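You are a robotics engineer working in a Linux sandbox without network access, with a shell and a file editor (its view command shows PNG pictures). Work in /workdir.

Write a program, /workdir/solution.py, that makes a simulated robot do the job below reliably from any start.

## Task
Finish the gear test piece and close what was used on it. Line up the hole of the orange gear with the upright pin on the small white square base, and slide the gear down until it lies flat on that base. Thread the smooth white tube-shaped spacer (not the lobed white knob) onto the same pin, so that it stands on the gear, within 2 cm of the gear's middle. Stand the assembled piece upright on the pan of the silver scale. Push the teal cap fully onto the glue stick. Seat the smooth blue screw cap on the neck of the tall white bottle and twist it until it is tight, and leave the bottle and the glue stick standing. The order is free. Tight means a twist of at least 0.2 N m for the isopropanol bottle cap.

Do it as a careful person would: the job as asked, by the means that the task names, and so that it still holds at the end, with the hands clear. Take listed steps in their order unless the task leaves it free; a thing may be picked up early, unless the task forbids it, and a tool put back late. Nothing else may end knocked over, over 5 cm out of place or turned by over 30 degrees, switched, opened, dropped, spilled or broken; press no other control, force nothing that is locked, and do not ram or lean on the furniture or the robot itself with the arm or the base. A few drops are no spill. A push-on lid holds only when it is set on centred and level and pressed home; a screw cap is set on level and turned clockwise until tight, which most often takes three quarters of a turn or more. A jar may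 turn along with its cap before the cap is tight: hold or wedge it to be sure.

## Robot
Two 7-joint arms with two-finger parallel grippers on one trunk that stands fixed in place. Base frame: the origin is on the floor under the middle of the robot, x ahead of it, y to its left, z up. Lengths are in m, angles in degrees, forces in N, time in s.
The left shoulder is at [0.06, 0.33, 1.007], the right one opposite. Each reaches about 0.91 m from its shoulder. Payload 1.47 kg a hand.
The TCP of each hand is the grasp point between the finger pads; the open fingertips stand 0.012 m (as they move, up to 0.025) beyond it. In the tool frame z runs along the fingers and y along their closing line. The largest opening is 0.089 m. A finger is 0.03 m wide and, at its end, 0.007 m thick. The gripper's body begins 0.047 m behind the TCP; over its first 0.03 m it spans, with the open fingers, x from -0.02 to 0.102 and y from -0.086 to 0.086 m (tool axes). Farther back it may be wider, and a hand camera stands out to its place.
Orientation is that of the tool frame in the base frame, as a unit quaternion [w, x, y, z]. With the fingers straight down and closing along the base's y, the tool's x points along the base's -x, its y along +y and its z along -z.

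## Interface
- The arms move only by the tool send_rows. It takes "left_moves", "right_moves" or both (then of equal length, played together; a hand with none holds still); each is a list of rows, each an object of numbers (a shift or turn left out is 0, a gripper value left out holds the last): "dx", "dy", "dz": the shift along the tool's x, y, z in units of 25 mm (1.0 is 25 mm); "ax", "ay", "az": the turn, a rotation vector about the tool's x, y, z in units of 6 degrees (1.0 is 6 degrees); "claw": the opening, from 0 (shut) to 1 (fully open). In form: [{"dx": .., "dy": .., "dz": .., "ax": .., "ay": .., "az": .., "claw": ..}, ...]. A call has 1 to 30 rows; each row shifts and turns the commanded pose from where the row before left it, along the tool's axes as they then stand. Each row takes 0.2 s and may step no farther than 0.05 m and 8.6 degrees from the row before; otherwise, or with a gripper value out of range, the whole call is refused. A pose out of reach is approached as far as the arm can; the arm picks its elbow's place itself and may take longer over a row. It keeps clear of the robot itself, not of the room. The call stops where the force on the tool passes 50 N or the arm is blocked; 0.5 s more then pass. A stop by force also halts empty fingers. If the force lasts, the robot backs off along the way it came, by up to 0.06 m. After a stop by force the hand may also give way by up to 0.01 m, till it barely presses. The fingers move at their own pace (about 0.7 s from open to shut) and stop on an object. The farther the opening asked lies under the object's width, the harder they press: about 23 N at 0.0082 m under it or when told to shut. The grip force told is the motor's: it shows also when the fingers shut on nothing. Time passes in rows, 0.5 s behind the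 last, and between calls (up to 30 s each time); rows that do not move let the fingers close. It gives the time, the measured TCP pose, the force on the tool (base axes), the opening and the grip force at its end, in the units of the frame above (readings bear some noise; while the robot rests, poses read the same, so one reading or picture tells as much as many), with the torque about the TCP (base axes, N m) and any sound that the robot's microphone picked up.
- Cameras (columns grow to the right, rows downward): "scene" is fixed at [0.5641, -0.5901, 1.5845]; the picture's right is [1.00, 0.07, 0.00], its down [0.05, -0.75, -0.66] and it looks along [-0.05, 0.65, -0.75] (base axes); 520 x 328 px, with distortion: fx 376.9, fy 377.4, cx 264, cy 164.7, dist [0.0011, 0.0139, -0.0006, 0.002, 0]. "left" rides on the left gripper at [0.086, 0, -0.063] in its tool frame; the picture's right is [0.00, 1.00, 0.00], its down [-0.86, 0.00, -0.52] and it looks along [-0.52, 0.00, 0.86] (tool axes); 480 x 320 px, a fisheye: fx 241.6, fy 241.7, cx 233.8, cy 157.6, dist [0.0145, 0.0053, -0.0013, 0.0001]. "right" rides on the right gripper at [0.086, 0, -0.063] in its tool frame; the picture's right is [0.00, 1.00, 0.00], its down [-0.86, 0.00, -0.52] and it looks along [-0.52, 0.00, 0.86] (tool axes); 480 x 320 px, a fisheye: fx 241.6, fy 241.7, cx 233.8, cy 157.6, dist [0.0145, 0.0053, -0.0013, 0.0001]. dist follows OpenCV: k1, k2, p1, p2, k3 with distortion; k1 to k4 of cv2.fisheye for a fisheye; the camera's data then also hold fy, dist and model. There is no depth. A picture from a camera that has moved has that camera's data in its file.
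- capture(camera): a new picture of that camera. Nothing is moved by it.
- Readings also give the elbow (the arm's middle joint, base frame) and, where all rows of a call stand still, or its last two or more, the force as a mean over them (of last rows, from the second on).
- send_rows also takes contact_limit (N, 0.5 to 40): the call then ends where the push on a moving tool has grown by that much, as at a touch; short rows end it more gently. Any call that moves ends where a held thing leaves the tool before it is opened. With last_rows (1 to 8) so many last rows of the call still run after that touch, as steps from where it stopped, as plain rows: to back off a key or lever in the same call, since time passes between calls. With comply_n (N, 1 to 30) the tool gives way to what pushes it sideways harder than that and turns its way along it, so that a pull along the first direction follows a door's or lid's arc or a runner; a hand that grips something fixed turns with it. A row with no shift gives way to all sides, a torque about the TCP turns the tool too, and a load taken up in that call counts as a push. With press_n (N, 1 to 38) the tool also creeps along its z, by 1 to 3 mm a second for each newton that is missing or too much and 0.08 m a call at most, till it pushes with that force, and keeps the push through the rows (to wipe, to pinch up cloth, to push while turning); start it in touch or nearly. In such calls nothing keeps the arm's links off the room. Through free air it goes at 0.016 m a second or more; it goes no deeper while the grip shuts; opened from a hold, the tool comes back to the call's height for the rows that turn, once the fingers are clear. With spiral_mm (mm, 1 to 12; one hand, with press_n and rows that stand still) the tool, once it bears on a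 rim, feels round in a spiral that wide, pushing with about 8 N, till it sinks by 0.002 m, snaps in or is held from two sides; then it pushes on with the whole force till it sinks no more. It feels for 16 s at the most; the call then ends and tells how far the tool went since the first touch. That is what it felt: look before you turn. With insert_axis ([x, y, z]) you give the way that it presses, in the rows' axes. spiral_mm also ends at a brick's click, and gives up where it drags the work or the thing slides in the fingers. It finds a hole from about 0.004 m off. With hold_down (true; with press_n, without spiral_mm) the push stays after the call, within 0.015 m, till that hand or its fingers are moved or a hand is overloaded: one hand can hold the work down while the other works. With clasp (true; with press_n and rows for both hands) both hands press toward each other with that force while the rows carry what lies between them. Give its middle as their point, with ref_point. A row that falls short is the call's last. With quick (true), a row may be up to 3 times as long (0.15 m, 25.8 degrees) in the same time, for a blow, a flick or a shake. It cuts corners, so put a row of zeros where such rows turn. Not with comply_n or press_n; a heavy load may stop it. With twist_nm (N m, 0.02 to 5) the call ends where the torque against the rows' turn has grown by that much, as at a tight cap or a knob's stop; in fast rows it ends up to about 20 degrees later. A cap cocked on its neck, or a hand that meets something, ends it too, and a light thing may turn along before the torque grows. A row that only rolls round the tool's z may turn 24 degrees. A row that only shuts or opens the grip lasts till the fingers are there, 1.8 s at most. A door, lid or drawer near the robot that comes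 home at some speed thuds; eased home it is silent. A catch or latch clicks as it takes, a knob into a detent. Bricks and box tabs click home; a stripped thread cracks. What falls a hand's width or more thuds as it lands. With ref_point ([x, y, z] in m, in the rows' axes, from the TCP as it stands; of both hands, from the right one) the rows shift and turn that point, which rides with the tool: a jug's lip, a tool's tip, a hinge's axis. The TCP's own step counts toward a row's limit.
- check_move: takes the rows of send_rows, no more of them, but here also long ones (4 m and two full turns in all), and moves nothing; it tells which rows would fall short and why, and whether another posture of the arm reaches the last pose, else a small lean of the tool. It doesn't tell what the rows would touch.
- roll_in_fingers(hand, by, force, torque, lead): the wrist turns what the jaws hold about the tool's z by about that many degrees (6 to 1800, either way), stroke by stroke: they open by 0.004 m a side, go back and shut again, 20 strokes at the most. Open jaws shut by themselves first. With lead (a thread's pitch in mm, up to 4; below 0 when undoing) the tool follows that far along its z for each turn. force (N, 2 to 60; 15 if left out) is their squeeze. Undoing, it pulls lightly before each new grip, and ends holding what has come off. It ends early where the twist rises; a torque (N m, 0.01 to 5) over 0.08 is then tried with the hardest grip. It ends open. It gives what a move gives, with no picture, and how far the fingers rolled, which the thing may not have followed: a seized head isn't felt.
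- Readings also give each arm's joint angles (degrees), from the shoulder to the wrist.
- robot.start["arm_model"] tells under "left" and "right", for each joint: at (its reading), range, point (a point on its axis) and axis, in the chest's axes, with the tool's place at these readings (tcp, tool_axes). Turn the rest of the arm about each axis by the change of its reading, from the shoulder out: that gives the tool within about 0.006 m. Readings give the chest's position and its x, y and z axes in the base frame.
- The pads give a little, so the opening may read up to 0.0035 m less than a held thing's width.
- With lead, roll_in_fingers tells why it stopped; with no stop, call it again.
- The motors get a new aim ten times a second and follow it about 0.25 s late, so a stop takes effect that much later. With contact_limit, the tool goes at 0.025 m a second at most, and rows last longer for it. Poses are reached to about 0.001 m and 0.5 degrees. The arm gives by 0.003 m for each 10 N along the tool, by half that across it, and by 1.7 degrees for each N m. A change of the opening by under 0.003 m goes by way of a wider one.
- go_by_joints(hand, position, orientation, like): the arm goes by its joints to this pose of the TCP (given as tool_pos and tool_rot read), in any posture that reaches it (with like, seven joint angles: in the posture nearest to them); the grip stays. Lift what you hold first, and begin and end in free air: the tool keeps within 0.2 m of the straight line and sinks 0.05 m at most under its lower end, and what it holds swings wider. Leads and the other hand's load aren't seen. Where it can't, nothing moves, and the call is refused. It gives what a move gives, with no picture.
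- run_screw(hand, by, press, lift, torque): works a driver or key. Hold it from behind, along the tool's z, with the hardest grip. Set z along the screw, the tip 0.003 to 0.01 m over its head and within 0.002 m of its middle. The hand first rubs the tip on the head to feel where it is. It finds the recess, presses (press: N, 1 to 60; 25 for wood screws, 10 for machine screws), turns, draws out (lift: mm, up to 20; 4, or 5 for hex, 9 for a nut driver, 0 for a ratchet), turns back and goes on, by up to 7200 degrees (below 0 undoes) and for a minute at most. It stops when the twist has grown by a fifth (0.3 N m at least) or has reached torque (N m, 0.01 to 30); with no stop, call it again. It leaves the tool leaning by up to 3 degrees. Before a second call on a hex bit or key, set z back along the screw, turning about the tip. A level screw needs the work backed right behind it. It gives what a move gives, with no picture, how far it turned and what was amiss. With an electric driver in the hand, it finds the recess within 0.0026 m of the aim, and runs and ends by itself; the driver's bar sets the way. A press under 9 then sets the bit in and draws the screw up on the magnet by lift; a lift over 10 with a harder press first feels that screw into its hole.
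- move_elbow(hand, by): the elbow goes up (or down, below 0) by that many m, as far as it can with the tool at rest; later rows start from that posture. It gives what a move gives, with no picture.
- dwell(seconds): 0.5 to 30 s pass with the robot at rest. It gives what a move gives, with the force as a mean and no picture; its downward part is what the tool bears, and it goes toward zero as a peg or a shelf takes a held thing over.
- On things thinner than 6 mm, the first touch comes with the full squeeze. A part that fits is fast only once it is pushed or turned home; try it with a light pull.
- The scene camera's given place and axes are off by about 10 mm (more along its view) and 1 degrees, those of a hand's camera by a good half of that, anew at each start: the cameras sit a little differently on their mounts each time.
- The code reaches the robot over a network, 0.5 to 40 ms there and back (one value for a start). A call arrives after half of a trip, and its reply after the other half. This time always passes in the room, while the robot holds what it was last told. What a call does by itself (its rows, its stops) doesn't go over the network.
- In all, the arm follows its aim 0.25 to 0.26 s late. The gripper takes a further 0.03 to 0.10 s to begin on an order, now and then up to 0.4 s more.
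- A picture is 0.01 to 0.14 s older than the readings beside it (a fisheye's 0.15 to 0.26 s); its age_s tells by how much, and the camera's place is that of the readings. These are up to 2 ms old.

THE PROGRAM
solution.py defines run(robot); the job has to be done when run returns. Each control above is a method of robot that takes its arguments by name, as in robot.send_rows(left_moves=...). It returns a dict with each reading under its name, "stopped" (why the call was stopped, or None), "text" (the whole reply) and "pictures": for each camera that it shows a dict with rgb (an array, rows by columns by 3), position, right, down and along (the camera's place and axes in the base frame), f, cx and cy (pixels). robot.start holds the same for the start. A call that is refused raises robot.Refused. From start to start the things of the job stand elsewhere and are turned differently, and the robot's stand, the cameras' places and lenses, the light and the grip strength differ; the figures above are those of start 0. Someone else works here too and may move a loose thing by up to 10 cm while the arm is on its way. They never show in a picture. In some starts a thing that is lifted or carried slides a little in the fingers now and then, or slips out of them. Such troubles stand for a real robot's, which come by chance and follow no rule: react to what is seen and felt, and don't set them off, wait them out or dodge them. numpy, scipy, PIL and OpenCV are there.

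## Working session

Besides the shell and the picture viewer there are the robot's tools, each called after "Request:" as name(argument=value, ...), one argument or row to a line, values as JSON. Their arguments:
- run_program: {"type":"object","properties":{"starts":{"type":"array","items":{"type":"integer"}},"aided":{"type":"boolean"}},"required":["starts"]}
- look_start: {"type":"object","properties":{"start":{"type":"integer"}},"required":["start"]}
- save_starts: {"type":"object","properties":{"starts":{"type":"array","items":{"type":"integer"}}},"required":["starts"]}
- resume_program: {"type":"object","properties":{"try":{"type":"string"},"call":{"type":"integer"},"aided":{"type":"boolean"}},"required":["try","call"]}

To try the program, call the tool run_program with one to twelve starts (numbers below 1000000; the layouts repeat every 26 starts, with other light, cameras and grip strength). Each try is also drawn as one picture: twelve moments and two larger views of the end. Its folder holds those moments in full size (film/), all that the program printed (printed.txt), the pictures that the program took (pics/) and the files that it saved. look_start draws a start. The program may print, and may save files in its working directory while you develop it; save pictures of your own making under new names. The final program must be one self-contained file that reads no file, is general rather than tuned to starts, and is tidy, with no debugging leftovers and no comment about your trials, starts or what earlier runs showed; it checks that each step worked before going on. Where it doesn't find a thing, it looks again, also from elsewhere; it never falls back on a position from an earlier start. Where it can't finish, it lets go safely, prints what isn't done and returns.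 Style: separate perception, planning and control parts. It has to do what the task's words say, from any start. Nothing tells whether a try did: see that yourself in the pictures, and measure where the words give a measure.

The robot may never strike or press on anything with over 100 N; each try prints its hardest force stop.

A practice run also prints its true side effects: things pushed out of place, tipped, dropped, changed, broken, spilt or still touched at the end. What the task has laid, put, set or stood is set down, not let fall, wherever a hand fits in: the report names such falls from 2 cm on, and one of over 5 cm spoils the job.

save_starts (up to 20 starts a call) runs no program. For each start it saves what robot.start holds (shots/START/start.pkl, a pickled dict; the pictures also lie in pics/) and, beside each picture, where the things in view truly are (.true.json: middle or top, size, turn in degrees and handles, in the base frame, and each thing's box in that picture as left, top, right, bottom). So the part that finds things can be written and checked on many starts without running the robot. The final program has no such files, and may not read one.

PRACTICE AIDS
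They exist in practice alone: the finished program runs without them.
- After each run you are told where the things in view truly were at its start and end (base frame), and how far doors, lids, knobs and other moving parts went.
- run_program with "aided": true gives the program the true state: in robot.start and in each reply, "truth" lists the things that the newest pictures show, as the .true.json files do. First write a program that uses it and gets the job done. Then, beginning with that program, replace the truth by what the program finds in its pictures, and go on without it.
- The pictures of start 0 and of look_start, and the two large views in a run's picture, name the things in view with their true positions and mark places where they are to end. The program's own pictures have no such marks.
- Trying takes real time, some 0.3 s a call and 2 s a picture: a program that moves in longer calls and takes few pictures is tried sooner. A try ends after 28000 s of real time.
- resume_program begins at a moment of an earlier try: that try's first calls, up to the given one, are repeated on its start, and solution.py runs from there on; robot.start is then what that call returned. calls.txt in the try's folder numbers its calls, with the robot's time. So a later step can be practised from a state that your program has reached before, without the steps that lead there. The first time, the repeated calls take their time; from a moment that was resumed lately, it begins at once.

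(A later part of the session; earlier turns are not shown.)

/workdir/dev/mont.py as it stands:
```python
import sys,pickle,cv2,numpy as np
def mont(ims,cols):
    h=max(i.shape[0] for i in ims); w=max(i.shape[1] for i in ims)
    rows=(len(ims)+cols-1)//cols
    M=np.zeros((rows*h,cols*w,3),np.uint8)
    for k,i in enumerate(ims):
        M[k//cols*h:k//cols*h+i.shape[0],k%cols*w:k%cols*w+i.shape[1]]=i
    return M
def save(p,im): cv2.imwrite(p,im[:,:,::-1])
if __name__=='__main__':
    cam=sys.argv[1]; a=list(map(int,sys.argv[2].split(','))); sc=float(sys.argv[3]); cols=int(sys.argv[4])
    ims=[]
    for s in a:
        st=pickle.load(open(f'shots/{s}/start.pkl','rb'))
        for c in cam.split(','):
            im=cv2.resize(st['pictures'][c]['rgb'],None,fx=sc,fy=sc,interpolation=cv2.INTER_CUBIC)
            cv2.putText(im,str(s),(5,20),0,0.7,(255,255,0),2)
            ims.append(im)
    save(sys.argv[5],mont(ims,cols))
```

```bash
cd /workdir; cat src/p4_job.py src/dev_wrap.py
```

```text
# --------------------------------------------------------------------------------------
# Skills: looking for things, going to them, picking them up and putting them down
# --------------------------------------------------------------------------------------

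TILTS = (0.0, 12.0, -12.0, 22.0, -22.0)
FREE_STEP, CARRY_STEP = 0.035, 0.018
SEARCH_RADIUS = 0.2

# The fingers are asked to stop wider than the gear, so that a base that slips from them
# does not leave them closed on the parts above it.
BASE_GRIP = 0.0555


class Skills:
    def __init__(self, robot):
        self.start = robot.start
        self.arms = Arms(robot)
        self.cameras = Cameras()
        self.scene = self.planner = None
        self.loads = dict.fromkeys(HANDS)
        self.doubtful = set(SHAPES)

    # ---- looking ----

    def view(self, hand):
        return self.cameras.view(hand, self.arms.picture(hand), self.arms.opening(hand))

    def tour(self, ahead):
        views = []
        for poses in zip(*(survey_poses(hand, ahead) for hand in HANDS)):
            self.arms.move({hand: [pose] for hand, pose in zip(HANDS, poses)})
            views += [self.view(hand) for hand in HANDS]
        return views

    def survey(self):
        """Calibrate the cameras and find all things, with a second round for any not found."""
        views = [self.cameras.view(hand, self.start["pictures"][hand], FULL_OPENING) for hand in HANDS]
        views += self.tour(0.0)
        scene = Scene(self.cameras.calibrate(views))
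        names = sorted(SHAPES, key=lambda name: name != "scale")
        missing = [name for name in names if not scene.recognise(name, views)]
        if missing:
            views += self.tour(-0.06)
            missing = [name for name in missing if not scene.recognise(name, views)]
        scene.bench = Bench(scene.height, views, scene.places)
        self.scene, self.planner, self.doubtful = scene, Planner(scene), set(missing)

    def observe(self, hand, name):
        """Measure the thing from where the hand is; returns the view, or None if it has gone."""
        view, load = self.view(hand), self.loads[hand]
        covers = [solid(load.name, load.place_at(self.arms.pose(hand)).foot)] if load else []
        place, quality = self.scene.locate(name, view, covers)
        if quality < GOOD_FIT:
            return None
        self.scene.move(name, place)
        return view

    def expect(self, hand, name, tolerance=0.004):
        """See that the thing stands where it is thought to."""
        place, quality = self.scene.locate(name, self.view(hand))
        if quality < FAIR_FIT or level_distance(place.foot, self.scene.places[name].foot) > tolerance:
            self.doubtful.add(name)
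            raise Trouble(f"the {name} is not where it should be")

    def search(self, name):
        """Look for the thing from three sides of its last place, and then all over the bench."""
        self.doubtful.add(name)
        if not (name in self.scene.places and self.search_nearby(name)):
            self.unload()
            for hand in HANDS:
                self.park(hand)
            if not self.scene.recognise(name, self.tour(0.02)):
                raise Trouble(f"the {name} is nowhere to be seen")
        self.doubtful -= set(self.scene.pile(name))

    def search_nearby(self, name):
        foot, views = self.scene.places[name].foot, []
        hand = max(nearest_first(foot), key=lambda hand: bool(self.loads[hand]))
        self.park(other_hand(hand))
        height = max(self.scene.height + 0.18, self.scene.top(name) + 0.09)
        area = area_around(foot, SEARCH_RADIUS)
        for pose in search_poses(hand, np.array([*foot[:2], height])):
            self.travel(hand, self.planner.lifted_clear(pose, self.loads[hand]))
            views.append(self.view(hand))
            if len(views) > 1 and self.scene.recognise(name, views, area):
                return True
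        return False

    # ---- moving ----

    def nearest_hands(self, name):
        foot = self.scene.places[name].foot
        return sorted(HANDS, key=lambda hand: level_distance(self.arms.pose(hand).point, foot))

    def holding(self, hand):
        return self.arms.holds(hand, SHAPES[self.loads[hand].name].grip_width)

    def go(self, hand, route):
        """Follow the waypoints, more slowly with a load, and see that the load is still held."""
        load = self.loads[hand]
        self.arms.move({hand: route}, CARRY_STEP if load else FREE_STEP)
        if load and not self.holding(hand):
            raise Trouble(f"the {load.name} slipped from the fingers")

    def travel(self, hand, goal):
        load = self.loads[hand]
        level = goal.point[2] if load else self.scene.height + 0.135
        self.go(hand, self.planner.route(hand, self.arms.pose(hand), goal, self.arms.opening(hand),
                                         load, level))

    def park(self, hand):
        if np.linalg.norm(self.arms.pose(hand).point - parking_pose(hand).point) > 0.02:
            self.travel(hand, parking_pose(hand))

    def rise(self, hand, height):
        pose = self.arms.pose(hand)
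        if pose.point[2] < height:
            self.arms.play({hand: self.arms.rows(hand, [pose.at_height(height)], CARRY_STEP)})

    def approach(self, hand, name, plan):
        """Go and look at the thing until it is where the plan expects; returns pose and view."""
        for _ in range(4):
            poses, expected = plan(), self.scene.places[name].foot
            if not poses:
                raise Trouble(f"the {hand} hand cannot get at the {name}")
            self.travel(hand, poses[1])
            view = self.observe(hand, name)
            if view is None:
                self.search(name)
            elif level_distance(self.scene.places[name].foot, expected) < 0.006:
                return poses[0], view
        raise Trouble(f"the {name} is not where it was seen")

    def confirm(self, hand, name):
        """Step back and see that the thing stands where it was put, by the top of its pile."""
        uppermost = self.scene.pile(name)[-1]
        below = fingertip_length(self.arms.opening(hand))
        look = look_pose(self.arms.pose(hand), self.scene.top(uppermost), below)
        self.arms.play({hand: self.arms.rows(hand, [look])})
        self.expect(hand, uppermost, 0.008)

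    # ---- picking up and putting down ----

    def pick(self, hand, name, tilt=0.0, wanted_spin=180.0):
        self.park(other_hand(hand))
        self.arms.set_opening(hand, wide_opening(name))
        grasp, _ = self.approach(hand, name, lambda: self.planner.grasp(hand, name, tilt, wanted_spin))
        self.grip(hand, name, grasp)
        if name in SEATS:
            self.loads[hand] = measure_load(self.loads[hand], self.view(hand))

    def grip(self, hand, name, planned):
        """From the look pose, go down on the thing and shut the fingers on it."""
        arms, scene = self.arms, self.scene
        place, yaw = scene.places[name], planned.yaw
        if name == "axle":
            yaw += (place.yaw - yaw + 45) % 90 - 45
        grasp = grasp_pose(name, place.foot, yaw, planned.tilt)
        hover = grasp.at_height(max(map(scene.top, scene.pile(name))) + 0.03)
        self.go(hand, [grasp.at_height(arms.pose(hand).point[2]), hover])
        self.expect(hand, name)
        if name == "axle":
            grasp = self.feel_for_ground(hand, grasp)
        elif arms.feel_towards(hand, grasp) and arms.height_over(hand, grasp) > 0.003:
            raise Trouble(f"the fingers met something at the {name}")
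        arms.settle(hand, grasp)
        arms.set_opening(hand, BASE_GRIP if name == "axle" else 0.0)
        if not arms.holds(hand, SHAPES[name].grip_width):
            arms.set_opening(hand, wide_opening(name))
            raise Trouble(f"the fingers missed the {name}")
        load = Load.taken(name, place, arms.pose(hand))
        self.loads[hand] = replace(load, foot=load.foot * [1, 0, 1])
        scene.carried = set(scene.pile(name))

    def feel_for_ground(self, hand, grasp):
        """The grasp at which the shut fingertips just clear the ground beside the thin base."""
        swing = fingertip_length(BASE_SIDE) - fingertip_length(self.arms.opening(hand))
        touch = grasp.shifted(swing * grasp.axes[:, 2])
        self.go(hand, [grasp.shifted(UP * 0.012)])
        touched = self.arms.feel_towards(hand, touch.shifted(-UP * 0.006))
        if not touched or self.arms.height_over(hand, touch) > 0.003:
            raise Trouble("the fingers did not find the ground beside the axle")
        return grasp.shifted(UP * (self.arms.height_over(hand, touch) + 0.0005))

    def release(self, hand, foot):
        """Open the fingers, note where the load now stands and lift the hand clear of it."""
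        load, pose = self.loads[hand], self.arms.pose(hand)
        self.arms.set_opening(hand, wide_opening(load.name))
        self.loads[hand], self.scene.carried = None, set()
        self.scene.move(load.name, Place(foot, load.place_at(pose).yaw))
        self.rise(hand, max(map(self.scene.top, self.scene.pile(load.name))) + 0.035)

    def ground_under_load(self, hand):
        return self.scene.ground(self.loads[hand].place_at(self.arms.pose(hand)).foot)

    def set_down(self, hand, pose):
        """Lower the load until the ground bears it, let go, and see that it stands."""
        name = self.loads[hand].name
        self.go(hand, [pose.at_height(self.arms.pose(hand).point[2]), pose.shifted(UP * 0.012)])
        touched = self.arms.feel_towards(hand, pose.shifted(-UP * 0.008))
        if not touched or self.arms.height_over(hand, pose) > 0.008:
            raise Trouble(f"the {name} did not come down on the ground")
        self.release(hand, self.ground_under_load(hand))
        self.confirm(hand, name)

    def put_aside(self, hand, hands):
        """Put the load down on the nearest roomy spot that these hands reach."""
        load = self.loads[hand]
        spot = self.planner.free_spot(load.name, self.ground_under_load(hand), hands)
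        plan = self.planner.delivery(hand, load, spot, spot[2])
        if not plan:
            raise Trouble(f"there is no room to put the {load.name} down")
        self.travel(hand, plan[0].shifted(UP * CARRY_ABOVE))
        self.set_down(hand, plan[0])

    def unload(self):
        for hand in HANDS:
            if self.loads[hand]:
                self.put_aside(hand, [hand])

    def relocate(self, name):
        """Move the thing to where both hands reach it, and first the bottle if it is in the way."""
        self.unload()
        places = self.scene.places
        choice = self.planner.one_handed(name, lambda hand, load: True, TILTS)
        if choice:
            self.pick(choice[0], name, choice[1])
            self.put_aside(choice[0], HANDS)
        elif (name != "bottle" and "bottle" in places
              and level_distance(places["bottle"].foot, places[name].foot) < ELBOW_ROOM["bottle"]):
            self.relocate("bottle")
        else:
            raise Trouble(f"no hand can get at the {name}")

    def fetch(self, name, deliver, tilts=(0.0,)):
        """Get the thing into a hand that can deliver it, moving it nearer first if need be."""
        for hand, load in self.loads.items():
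            if load and load.name == name and deliver(hand, load):
                return hand
        self.unload()
        for _ in range(3):
            choice = self.planner.one_handed(name, deliver, tilts)
            if choice:
                self.pick(choice[0], name, choice[1])
                return choice[0]
            self.relocate(name)
        raise Trouble(f"no hand can deliver the {name}")

    def note_lost_loads(self):
        for hand, load in self.loads.items():
            if load and not self.holding(hand):
                self.doubtful.add(load.name)
                self.release(hand, self.ground_under_load(hand))


# --------------------------------------------------------------------------------------
# The job: every step is looked at beforehand, checked afterwards and tried again if need be
# --------------------------------------------------------------------------------------

ATTEMPTS = 8
PECKS = [np.zeros(3), *circle(0.0012, 4)]
SLIDE_PUSH, GLUE_CAP_PUSH = 5.0, 11.0
TIGHT_TWIST = 0.3
THREAD_START, FULL_SPIN = 100.0, 300.0


class Job(Skills):
    def __init__(self, robot):
        super().__init__(robot)
        self.holder = None

    # ---- putting a part on its carrier ----

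    def bring_over_carrier(self, part, usable=lambda hand: True):
        """Fetch the part and line it up; returns the hand and the pose at which it will be home."""
        def deliver(hand, load):
            return self.planner.seating(hand, load) and usable(hand)

        carrier, nominal = SEATS[part][0], Load.taken(part, Place(UP), grasp_pose(part, UP, 0.0))
        if not any(deliver(hand, nominal) for hand in HANDS):
            self.relocate(carrier)
        hand = self.fetch(part, deliver)
        pose, view = self.approach(hand, carrier, lambda: self.planner.seating(hand, self.loads[hand]))
        self.loads[hand] = measure_load(self.loads[hand], view)
        home = self.loads[hand].pose_for(self.scene.seat(part), pose.yaw)
        self.go(hand, [home.at_height(self.arms.pose(hand).point[2]), self.over_rim(part, home)])
        self.loads[hand] = measure_load(self.loads[hand], self.view(hand))
        return hand, self.loads[hand].pose_for(self.scene.seat(part), pose.yaw)

    @staticmethod
    def over_rim(part, home):
        carrier, height = SEATS[part]
        return home.shifted(UP * (SHAPES[carrier].height - height + 0.005))

    def lower_home(self, hand, home, slack):
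        """Feel the load down its carrier, trying again close by wherever it sticks."""
        arms, part = self.arms, self.loads[hand].name
        for peck in PECKS:
            aim = home.shifted(peck)
            arms.settle(hand, self.over_rim(part, aim))
            if not arms.feel_towards(hand, aim.shifted(-UP * 0.006)):
                self.doubtful.add(SEATS[part][0])
                raise Trouble(f"there is nothing under the {part}")
            inside = arms.height_over(hand, self.over_rim(part, home)) < -0.009
            if inside and arms.height_over(hand, home) > slack:
                arms.press(hand, SLIDE_PUSH)
            if not self.holding(hand):
                raise Trouble(f"the {part} slipped from the fingers")
            if arms.height_over(hand, home) <= slack:
                return
            self.go(hand, [arms.pose(hand).at_height(self.over_rim(part, home).point[2])])
        self.unload()
        raise Trouble(f"the {part} does not go onto the {SEATS[part][0]}")

    def leave_seated(self, hand):
        part = self.loads[hand].name
        self.release(hand, self.scene.seat(part))
        self.confirm(hand, part)

    # ---- the test piece ----

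    def finish_piece(self):
        scene = self.scene
        for part in ("gear", "spacer"):
            if not scene.seated(part):
                hand, home = self.bring_over_carrier(part)
                self.lower_home(hand, home, 0.0035)
                self.leave_seated(hand)
        if scene.carried or level_distance(scene.places["axle"].foot, scene.places["scale"].foot) > 0.025:
            hand = self.fetch("axle", self.planner.weighing, TILTS)
            pose, _ = self.approach(hand, "scale", lambda: self.planner.weighing(hand, self.loads[hand]))
            self.set_down(hand, pose)
        for part in ("gear", "spacer"):
            if not scene.seated(part):
                raise Trouble(f"the {part} has come off the pin")

    # ---- the glue stick ----

    def take_seated(self, part, hands, wanted_spin=180.0):
        for hand in hands:
            if self.planner.grasp(hand, part, 0.0, wanted_spin):
                self.pick(hand, part, 0.0, wanted_spin)
                return hand
        raise Trouble(f"no hand can get at the {part}")

    def cap_glue_stick(self):
        arms = self.arms
        if self.scene.seated("glue cap"):
            hand = self.take_seated("glue cap", self.nearest_hands("glue stick"))
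            home = arms.pose(hand)
        else:
            hand, home = self.bring_over_carrier("glue cap")
            self.lower_home(hand, home, 0.005)
        arms.press(hand, SLIDE_PUSH)
        snapped = arms.press(hand, GLUE_CAP_PUSH) or arms.press(hand, 1.6 * GLUE_CAP_PUSH)
        if not snapped and arms.height_over(hand, home) > 0.002:
            raise Trouble("the glue cap did not go home")
        self.leave_seated(hand)

    # ---- the bottle ----

    def hold_bottle(self, hand):
        """Take the bottle's body from the side, while the other hand's camera watches its cap."""
        arms = self.arms
        arms.set_opening(hand, FULL_OPENING)
        for hold, run_in in self.planner.holds(hand):
            above = run_in.shifted(-0.03 * heading(hold.yaw)).at_height(hold.point[2] + 0.08)
            route = [above.at_height(above.point[2] + 0.05), above, run_in]
            if arms.can_follow(hand, route + [hold]):
                break
        else:
            raise Trouble("no hand can hold the bottle")
        self.holder = (hand, route[::-1])
        arms.move({hand: route})
        self.expect(other_hand(hand), "bottle cap")
        if arms.feel_towards(hand, hold) and level_distance(arms.pose(hand).point, hold.point) > 0.004:
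            raise Trouble("the fingers met the bottle")
        arms.set_opening(hand, 0.0)
        if not arms.holds(hand, 2 * SHAPES["bottle"].radius):
            raise Trouble("the fingers missed the bottle")

    def free_bottle(self):
        if self.holder:
            (hand, route), self.holder = self.holder, None
            self.arms.set_opening(hand, FULL_OPENING)
            self.arms.move({hand: route + [parking_pose(hand)]}, 0.025)

    def turn_cap(self, hand, angle):
        """Turn clockwise about the bottle's axis, pressing lightly; returns whether it got hard."""
        start, axis = self.arms.pose(hand), self.scene.places["bottle"].foot
        angle = min(angle, spin(hand, start) - SPIN_RANGE[0])
        route = [Pose(axis + yaw_turn(-turn) @ (start.point - axis), start.yaw - turn)
                 for turn in np.arange(7.0, angle, 7.0)]
        return bool(route and self.arms.play({hand: self.arms.rows(hand, route)},
                                             press_n=SLIDE_PUSH, twist_nm=TIGHT_TWIST))

    def bears_twist(self, hand):
        """Wind on a little at a time; returns whether the cap holds well over the twist asked."""
        for _ in range(8):
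            self.arms.wind(hand, 0.5)
            if self.arms.twist(hand) > TIGHT_TWIST:
                return True
        return False

    def cap_bottle(self):
        def usable(hand):
            return self.planner.holds(other_hand(hand))

        def plan(hand):
            return self.planner.grasp(hand, "bottle cap", 0.0, FULL_SPIN)

        if not self.scene.seated("bottle cap"):
            hand, home = self.bring_over_carrier("bottle cap", usable)
            self.lower_home(hand, home, 0.005)
            self.turn_cap(hand, THREAD_START)
            self.leave_seated(hand)
        hands = [hand for hand in self.nearest_hands("bottle") if plan(hand) and usable(hand)]
        if not hands:
            self.relocate("bottle")
            raise Trouble("the bottle had to be moved to be held")
        hand = hands[0]
        self.park(other_hand(hand))
        self.arms.set_opening(hand, wide_opening("bottle cap"))
        for _ in range(4):
            if not self.holder:
                self.approach(hand, "bottle cap", lambda: plan(hand))
                self.hold_bottle(other_hand(hand))
            self.grip(hand, "bottle cap", self.approach(hand, "bottle cap", lambda: plan(hand))[0])
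            tight = self.turn_cap(hand, 360.0) and self.bears_twist(hand)
            self.release(hand, self.scene.seat("bottle cap"))
            if tight:
                self.free_bottle()
                return self.confirm(hand, "bottle cap")
        raise Trouble("the bottle cap does not get tight")

    # ---- the whole ----

    def recover(self):
        """Let go of what stands by itself, and take note of anything that has been lost."""
        for hand, load in self.loads.items():
            if load and self.scene.seated(load.name):
                self.release(hand, self.scene.seat(load.name))
        self.free_bottle()
        self.note_lost_loads()

    def attempt(self, step, things):
        """Try a step until it works; after repeated trouble all its things are sought anew."""
        for count in range(ATTEMPTS):
            try:
                self.recover()
                if count and count % 3 == 0:
                    self.doubtful |= set(things)
                for name in things:
                    if name in self.doubtful and name not in self.scene.carried:
                        self.search(name)
                step()
                return True
            except Trouble as trouble:
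                print(f"Trouble: {trouble}")
        return False

    def withdraw(self):
        """Put down whatever is still held and take both hands out of the way."""
        for action in (self.recover, self.unload, *(partial(self.park, hand) for hand in HANDS)):
            try:
                action()
            except Trouble as trouble:
                print(f"Trouble: {trouble}")

    def run(self):
        steps = (("the test piece, assembled and on the scale", self.finish_piece,
                  ("scale", "axle", "gear", "spacer")),
                 ("the cap on the glue stick", self.cap_glue_stick, ("glue cap", "glue stick")),
                 ("the cap tight on the bottle", self.cap_bottle, ("bottle cap", "bottle")))
        try:
            self.survey()
        except Trouble as trouble:
            print(f"Nothing is done, as the bench could not be surveyed: {trouble}")
            return
        for title, step, things in steps:
            print(f"{'Done' if self.attempt(step, things) else 'Not done'}: {title}")
        self.withdraw()


def run(robot):
    Job(robot).run()

# ---- development wrapper
import pickle as _pk, traceback as _tb, sys as _sys
np.set_printoptions(precision=2,suppress=True,linewidth=200)
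TN={'printed gear':'gear','printed spacer':'spacer','printed test axle':'axle','glue stick':'glue stick','glue stick cap':'glue cap','isopropanol bottle':'bottle','isopropanol bottle cap':'bottle cap','kitchen scale pan':'scale'}
TRUE={}; ROBOT=[]; LOG=[]; NOTES=[]
def note(*a,loud=False):
    NOTES.append('   # '+' '.join(map(str,a)))
    if loud: _pr(len(LOG),*a)
def _truth(r):
    t=r.get('truth') or []
    for x in (t if isinstance(t,list) else t['things']):
        if x['name'] in TN and not(x['name']=='printed gear' and (x['size'][0]<.045 or x['centre'][0]>.84)): TRUE[TN[x['name']]]=x
class _Spy:
    def __init__(s,r): s.r=r; s.start=r.start; s.Refused=r.Refused; _truth(r.start)
    def __getattr__(s,n):
        def f(**k):
            fr=_sys._getframe(1); st=[]
            while fr: st.append(fr.f_code.co_name); fr=fr.f_back
            st=[x for x in st[::-1] if x not in('call','play','<lambda>','<listcomp>','<module>')]; st=st[st.index('_main')+2:] if '_main' in st else st
            r=getattr(s.r,n)(**k); _truth(r); LOG.append((n,k,r,st))
            hs=[h for h in HANDS if h+'_moves' in k]
            line=f"{len(LOG)} {n} {'/'.join(st)} "+str({a:b for a,b in k.items() if 'moves' not in a} or '')
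            if n=='send_rows':
                for h in hs: line+=f" | {h[0]} t{r['clock']} {r[h+'_tool_pos']} F{r[h+'_force']} Tz{r[h+'_wrist_torque'][2]} w{r[h+'_width']} j7 {r[h+'_joint angles'][6]}"
                line+=f" {r.get('heard') or ''} {r['stopped'] or ''}"
            if n=='check_move': line+=r['text'][:300]
            if n!='dwell' or 'twist' in st: NOTES.append(line+(str([r[h+'_wrist_torque'] for h in HANDS]) if n=='dwell' else ''))
            return r
        return f
_ml=measure_load
def measure_load(load,view):
    n=_ml(load,view); t=TRUE.get(load.name); raw=_ml(replace(load,seen=None),view).seen
    tt=((np.r_[t['centre'][:2],t['foot_top_z'][0]]-view.tool_point)@view.tool_axes-load.foot)*1e3 if t else ''
    note('in hand',load.name,'first' if load.seen is None else 'later',None if raw is None else (raw-(load.foot if load.seen is None else load.seen))*1e3,'true',tt,loud=raw is None or n.foot is not load.foot)
    return n
_me=measure
def measure(look,foot,views,reach,covers=()):
    name=[k for k in LOOKS if LOOKS[k].rings is look.rings][0]
    p,q=_me(look,foot,views,reach,covers); note('measure',name,len(views),f'q {q:.2f}',(p.foot*1e3).round(1),(p.foot-foot)[:2]*1e3,loud=reach==.008 and q<.5)
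    return p,q
_pr=print
def print(*a):
    NOTES.append('   ! '+' '.join(map(str,a)))
    if not str(a[0]).startswith('Done'): _pr(len(LOG),*[str(x)[:110 if 'Trouble:' in str(x)[:9] else 2000] for x in a])
_real=run
def _main(r): _real(r)
def run(robot):
    spy=_Spy(robot); ROBOT.append(spy)
    try: _main(spy)
    except Exception: print(_tb.format_exc()[-900:])
    finally:
        _pk.dump((robot.start,LOG),open('log.pkl','wb')); open('notes.txt','w').write('\n'.join(NOTES)+'\n')
```

```bash
cd /workdir/dev; ls ../runs | tail -15; cat n.py pics.py tw.py pk.py off.py ovl.py t8.py; python n.py 020_start206 105 125 170
```

```text
018_start135
018_start136
019_start126
020_start137
020_start138
020_start139
020_start200
020_start201
020_start202
020_start203
020_start204
020_start205
020_start206
020_start207
020_start208
import sys,re,glob
run=glob.glob(f'/workdir/runs/*{sys.argv[1]}')[-1]; a,b=int(sys.argv[2]),int(sys.argv[3]); cur=0; W=int(sys.argv[4]) if len(sys.argv)>4 else 170
for l in open(run+'/notes.txt'):
    m=re.match(r'(\d+) (\S+) (\S+) (.*)',l)
    if m: cur=int(m[1])
    if a<=cur<=b:
        if m:
            if m[2]=='capture' or 'settle' in m[3]: continue
            l=f"{cur} {'/'.join(m[3].split('/')[3:]).replace('/travel/go/move','~').replace('bring_over_carrier','boc')} {m[4]}".replace('stopped in row','STOP').replace("{'contact_limit': 4.0}",'')
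        print(l.rstrip()[:W])
import sys,pickle; sys.path.insert(0,'/workdir/dev')
from mont import *
# usage: out scale cols run:call,call ...
ims=[]
for a in sys.argv[4:]:
    run,cs=a.split(':'); s,log=pickle.load(open(f'/workdir/runs/{run}/log.pkl','rb'))
    for c in map(int,cs.split(',')):
        n,k,r,st=log[c-1]; im=r['pictures'][k['camera']]['rgb']; sc=float(sys.argv[2])
        im=cv2.resize(im,(int(480*sc),int(320*sc)),interpolation=cv2.INTER_CUBIC).copy(); cv2.putText(im,f'{run[4:]} {c}',(5,20),0,.6,(255,255,0),2); ims.append(im)
save(sys.argv[1],mont(ims,int(sys.argv[3])))
import sys,pickle,glob,numpy as np
for f in sorted(glob.glob(f'/workdir/runs/{sys.argv[1]}/log.pkl')):
    s,l=pickle.load(open(f,'rb')); out=[]; y=None; b0=None
    def yaws(r,o=[None,None]):
        for x in r.get('truth') or []:
            if x['name']=='isopropanol bottle': o[0]=x['yaw']
            if x['name']=='isopropanol bottle cap': o[1]=x['yaw']
        return list(o)
    prev=s
    for i,(n,k,r,st) in enumerate(l):
        y=yaws(r)
        if st[-1]=='turn_cap':
            h='left' if 'left_moves' in k else 'right'
            d=r[h+'_joint angles'][6]-prev[h+'_joint angles'][6]
            j=i+1
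            while j<len(l) and 'bears_twist' in l[j][3]: j+=1
            tw=[abs(x[2][h+'_wrist_torque'][2]) for x in l[max(j-3,i+1):j] if x[0]=='dwell']
            out.append(f"[{i+1} {d:.0f}deg {'S' if r['stopped'] else '-'} {abs(r[h+'_wrist_torque'][2]):.2f}>{np.mean(tw) if tw else 0:.2f}x{(j-i-1)//4} F{np.hypot(*r[h+'_force'][:2]):.0f} b{y[0]:.0f} {r.get('heard') or ''}]")
        if 'left_width' in r: prev=r
    print(f.split('/')[-2][4:],*out,f'end b{y[0]:.0f}')
import sys,pickle,glob,numpy as np,collections
C=collections.defaultdict(list)
for f in sorted(sum((glob.glob(f'/workdir/runs/{a}/log.pkl') for a in sys.argv[1:]),[])):
    s,l=pickle.load(open(f,'rb')); cur=[]
    for i,(n,k,r,st) in enumerate(l):
        if st[-2:]==['lower_home','feel_towards']:
            h='left' if 'left_moves' in k else 'right'; w=r[h+'_width']
            part='gear' if w>.045 else 'bcap' if w>.0315 else 'spacer' if w>.027 else 'gcap'
            cur.append((part,np.array(r[h+'_tool_pos'])*1e3))
        if cur and 'lower_home' not in st:
            C[cur[0][0]].append(len(cur))
            if len(cur)>1: print(f.split('/')[-2][9:],cur[0][0],*[(p-cur[0][1]).round(1).tolist() for _,p in cur[1:]])
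            cur=[]
for k,v in C.items(): print(k,collections.Counter(v))
import sys,pickle,glob,time,os
sys.path.insert(0,'/workdir/dev')
import numpy as np
np.set_printoptions(precision=2,suppress=True,linewidth=220)
for f in('p0_head','p1_see','p2_plan','p3_ctrl','p4_job'): exec(open(f'/workdir/src/{f}.py').read())
from mont import mont,save
TN={'printed gear':'gear','printed spacer':'spacer','printed test axle':'axle','glue stick':'glue stick','glue stick cap':'glue cap','isopropanol bottle':'bottle','isopropanol bottle cap':'bottle cap','kitchen scale pan':'scale'}
def upd(T,r):
    for x in r.get('truth') or []:
        if x['name'] in TN and not(x['name']=='printed gear' and x['size'][0]<.05 or x['name']=='printed gear' and x['centre'][0]>.84):
            T[TN[x['name']]]=Place(np.array(x['top'])-[.018,0,.018],0.) if 'top' in x else Place(np.r_[x['centre'][:2],x['foot_top_z'][0]],x['yaw'])
def loadrun(run):
    s,log=pickle.load(open(f'/workdir/runs/{run}/log.pkl','rb'))
    T={}; upd(T,s); shots=[(0,h,s['pictures'][h],.089,['survey'],dict(T),s) for h in HANDS]; last=s
    for i,(n,k,r,st) in enumerate(log):
        upd(T,r)
        if 'left_width' in r: last=r
        if n=='capture' and k['camera']!='scene': h=k['camera']; shots.append((i+1,h,r['pictures'][h],last[h+'_width'],st,dict(T),last))
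    return shots
def eyes_for(run,shots,fresh=False):
    e=Cameras(); V=[e.view(*x[1:4]) for x in shots[:16]]; f=f'/workdir/runs/{run}/cal.pkl'
    if os.path.exists(f) and not fresh:
        e.height,e.mounts,e.woods=pickle.load(open(f,'rb')); V=[e.view(*x[1:4]) for x in shots[:16]]
    else: e.height=e.calibrate(V); pickle.dump((e.height,e.mounts,e.woods),open(f,'wb'))
    return e,V
RUNS=[os.path.basename(r) for r in sorted(glob.glob('/workdir/runs/01[23]_*'))]
from off import *
# usage: name run:shot,shot ...  (shot index; 'all' prints list)
def crop(v,name,place,half=None,S=300,draw=True,extra=None,seated=False):
    sh=SHAPES[name]; P=v.project(solid(name,place.foot)); c=(P.min(0)+P.max(0))/2; half=half or max((P.max(0)-P.min(0)).max()/2*1.3,12)
    k=S/(2*half); M=np.array([[k,0,S/2-k*c[0]],[0,k,S/2-k*c[1]]]); im=cv2.warpAffine(v.picture['rgb'],M,(S,S),flags=cv2.INTER_CUBIC)
    if draw:
        f=OutlineFit(look_of(name,seated),[v],extra or ()); pts=np.concatenate([x[2] for x in f.samples(place.foot,place.yaw)]+[np.zeros((0,3))])
        for p in v.project(pts)@M[:,:2].T+M[:,2]: cv2.circle(im,(int(p[0]*16),int(p[1]*16)),12,(255,0,255),-1,cv2.LINE_AA,4)
    return im
if __name__=='__main__':
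    name=sys.argv[1]; ims=[]
    for a in sys.argv[2:]:
        run,cs=a.split(':'); shots=loadrun(run); e,V=eyes_for(run,shots)
        for i in map(int,cs.split(',')):
            v=e.view(*shots[i][1:4]); im=crop(v,name,shots[i][5][name]); cv2.putText(im,f'{run[9:]}:{i}',(5,20),0,.6,(255,255,0),2); ims.append(im)
    save('/workdir/view/o.png',mont(ims,6))
from off import *
runs=[os.path.basename(r) for r in sorted(glob.glob('/workdir/runs/01[78]_*')+glob.glob('/workdir/runs/020_*'))]
D=[]
for run in runs:
    shots=loadrun(run); e,V=eyes_for(run,shots); cur=None
    for s in shots[16:]:
        w=s[3]; name='gear' if .05<w<.054 else 'bottle cap' if .0315<w<.035 else 'spacer' if .0285<w<.031 else 'glue cap' if .023<w<.026 else None
        if s[6][s[1]+'_finger_force']<5: name=None
        if not name or name not in s[5]: continue
        v=e.view(*s[1:4]); foot=(s[5][name].foot-v.tool_point)@v.tool_axes
        if s[4][-3]=='pick': cur=[]; D.append((run,name,cur))
        if cur is not None and D[-1][1]==name: cur.append((v,foot))
pickle.dump([(r,n,[(v.hand,v.picture,v.opening,v.point,v.axes,f) for v,f in c]) for r,n,c in D if len(c)>1],open('/tmp/inhand.pkl','wb')); print(len(D))
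   # measure axle 1 q 0.96 [575.2  24.7 760.3] [ 0.05 -0.03]
106 fetch/pick/grip/go/move  | r t152.0 [0.5748, 0.025, 0.8372] F[0.1, -1.0, 0.3] Tz-0.03 w0.0781 j7 69.6
   # measure axle 1 q 0.90 [574.7  24.7 760.3] [-0.47 -0.05]
109 fetch/pick/grip/feel_for_ground/go/move  | r t154.2 [0.576, 0.0249, 0.7926] F[0.7, 0.8, -0.1] Tz-0.01 w0.0781 j7 68.0
110 fetch/pick/grip/feel_for_ground/feel_towards  | r t156.5 [0.5764, 0.0257, 0.7762] F[0.0, -0.3, 0.6] Tz0.02 w0.0783 j7 67.8  STOP 9 (right hand): the force on the tool
113 fetch/pick/grip/set_opening  | r t159.7 [0.5757, 0.0253, 0.7815] F[-0.3, 0.8, -1.1] Tz0.01 w0.06 j7 67.6
114 approach~  | r t162.7 [0.6678, -0.0729, 0.8352] F[1.2, -1.4, -0.4] Tz0.02 w0.0555 j7 25.1  STOP 13 (right hand): the held thing left the tool; the commanded pose is n
   ! Trouble: the move was stopped: stopped in row 13 (right hand): the held thing left the tool; the commanded pose is now the measured one
115 note_lost_loads/release/set_opening  | r t163.7 [0.667, -0.0711, 0.835] F[-0.5, -0.3, -0.4] Tz-0.01 w0.0776 j7 25.4
116 note_lost_loads/release/rise  | r t164.8 [0.6669, -0.0716, 0.8609] F[-0.8, -0.5, -0.2] Tz0.02 w0.0776 j7 25.9
117 search_nearby~  | r t167.1 [0.6768, -0.0687, 0.9397] F[-0.7, 0.3, 0.1] Tz0.01 w0.0776 j7 -12.1
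120 search_nearby~  | r t171.7 [0.6955, -0.115, 0.9395] F[-0.4, 0.2, -1.0] Tz0.01 w0.0776 j7 60.2
   # measure spacer 2 q 0.38 [647.9 -24.6 760.3] [ 2.89 -1.25]
   # measure spacer 2 q 0.32 [659.8 -20.8 783.3] [2.26 5.03]
   # measure spacer 2 q 0.37 [763.4  23.9 783.3] [-1.61 -0.32]
   # measure spacer 2 q 0.46 [782.3  33.9 783.3] [2.33 2.22]
   # measure spacer 2 q 0.15 [819.6 -96.1 778.3] [-0.84 -1.02]
   # measure spacer 2 q 0.13 [ 808.3 -108.2  801.3] [ 2.91 -0.67]
123 search_nearby~  | r t178.4 [0.657, -0.0238, 0.9393] F[0.0, -0.1, 0.2] Tz0.01 w0.0776 j7 -83.3
   # measure spacer 3 q 0.29 [648.4 -24.4 760.3] [ 0.93 -1.12]
   # measure spacer 3 q 0.23 [669.3 -31.4 760.3] [4.27 6.93]
   # measure spacer 3 q 0.28 [659.1 -26.5 783.3] [-3.39  1.79]
   # measure spacer 3 q 0.13 [736.   88.5 783.3] [-1.46 -0.7 ]
   # measure spacer 3 q 0.16 [510.3 -26.1 783.3] [-2.21  2.22]
   # measure spacer 3 q 0.09 [819.5 -96.  778.3] [-0.9   1.58]
   # measure spacer 3 q 0.12 [ 808.3 -108.2  801.3] [0.43 4.32]
```

```bash
cd /workdir/dev; OMP_NUM_THREADS=1 python tw.py '020_*' | cut -c1-200; ls ../runs/020_start206 ../runs/020_start206/film
```

```text
start137 [211 96deg - 0.01>0.00x0 F1 b34 ] [240 178deg S 0.27>0.33x6 F1 b36 ] end b35
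start138 [181 94deg - 0.05>0.00x0 F2 b-37 ] [211 175deg S 0.22>0.34x5 F1 b-35 ] end b-35
start139 [214 92deg - 0.03>0.00x0 F1 b120 ] [243 168deg S 0.30>0.33x6 F1 b121 ] end b121
start200 [231 98deg - 0.03>0.00x0 F1 b32 ] [260 184deg S 0.13>0.33x4 F2 b35 ] end b35
start201 [208 97deg - 0.01>0.00x0 F1 b51 ] [237 181deg S 0.26>0.33x5 F0 b52 ] end b51
start202 [215 98deg - 0.04>0.00x0 F1 b49 ] [246 196deg S 0.26>0.35x6 F1 b50 ] end b49
start203 [207 94deg - 0.04>0.00x0 F1 b91 ] [237 174deg S 0.26>0.32x5 F1 b91 ] end b91
start204 [251 98deg - 0.02>0.00x0 F1 b-70 ] [279 190deg S 0.17>0.34x5 F0 b-69 ] end b-69
start205 [217 96deg - 0.01>0.00x0 F1 b76 ] [248 172deg S 0.25>0.33x5 F2 b76 ] end b76
start206 [377 88deg - 0.01>0.00x0 F1 b-23 ] [406 159deg S 0.28>0.33x5 F1 b-23 ] end b-23
start207 [338 92deg - 0.02>0.00x0 F1 b39 ] [369 185deg S 0.26>0.34x6 F1 b40 ] end b39
start208 [179 97deg - 0.03>0.00x0 F0 b153 ] [207 173deg S 0.21>0.34x5 F0 b154 ] end b154
../runs/020_start206:
cal.pkl
calls.txt
film
film.png
log.pkl
notes.txt
pics
printed.txt
solution.py

../runs/020_start206/film:
00_0s.png
01_24s.png
02_70s.png
03_94s.png
04_123s.png
05_152s.png
06_205s.png
07_257s.png
08_324s.png
09_406s.png
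10_508s.png
11_623s.png
```

```bash
cd /workdir/dev; OMP_NUM_THREADS=1 python pics.py /workdir/view/a.png 1.3 2 020_start206:108,119,122,125; tail -30 ../runs/020_start206/printed.txt | cut -c1-200
```

```text
76 in hand spacer later [-1.83  0.7   0.99] true [-0.22 -0.44  0.63]
114 Trouble: the move was stopped: stopped in row 13 (right hand): the held thing left the tool; the commanded pos
161 Trouble: the axle is nowhere to be seen
173 measure axle 1 q 0.15 [791.2  41.9 760.3] [8.56 8.14]
182 Trouble: the left hand cannot get at the axle
235 Trouble: the axle is nowhere to be seen
281 Trouble: the axle is nowhere to be seen
296 measure axle 1 q 0.19 [ 671.6 -102.   778.3] [-7.19  7.89]
305 Trouble: the right hand cannot get at the axle
317 Trouble: no hand can get at the axle
317 Trouble: no hand can get at the axle
317 Not done: the test piece, assembled and on the scale
367 in hand bottle cap later [-0.03 -0.07 -3.08] true [ 0.37  0.22 -2.71]
```

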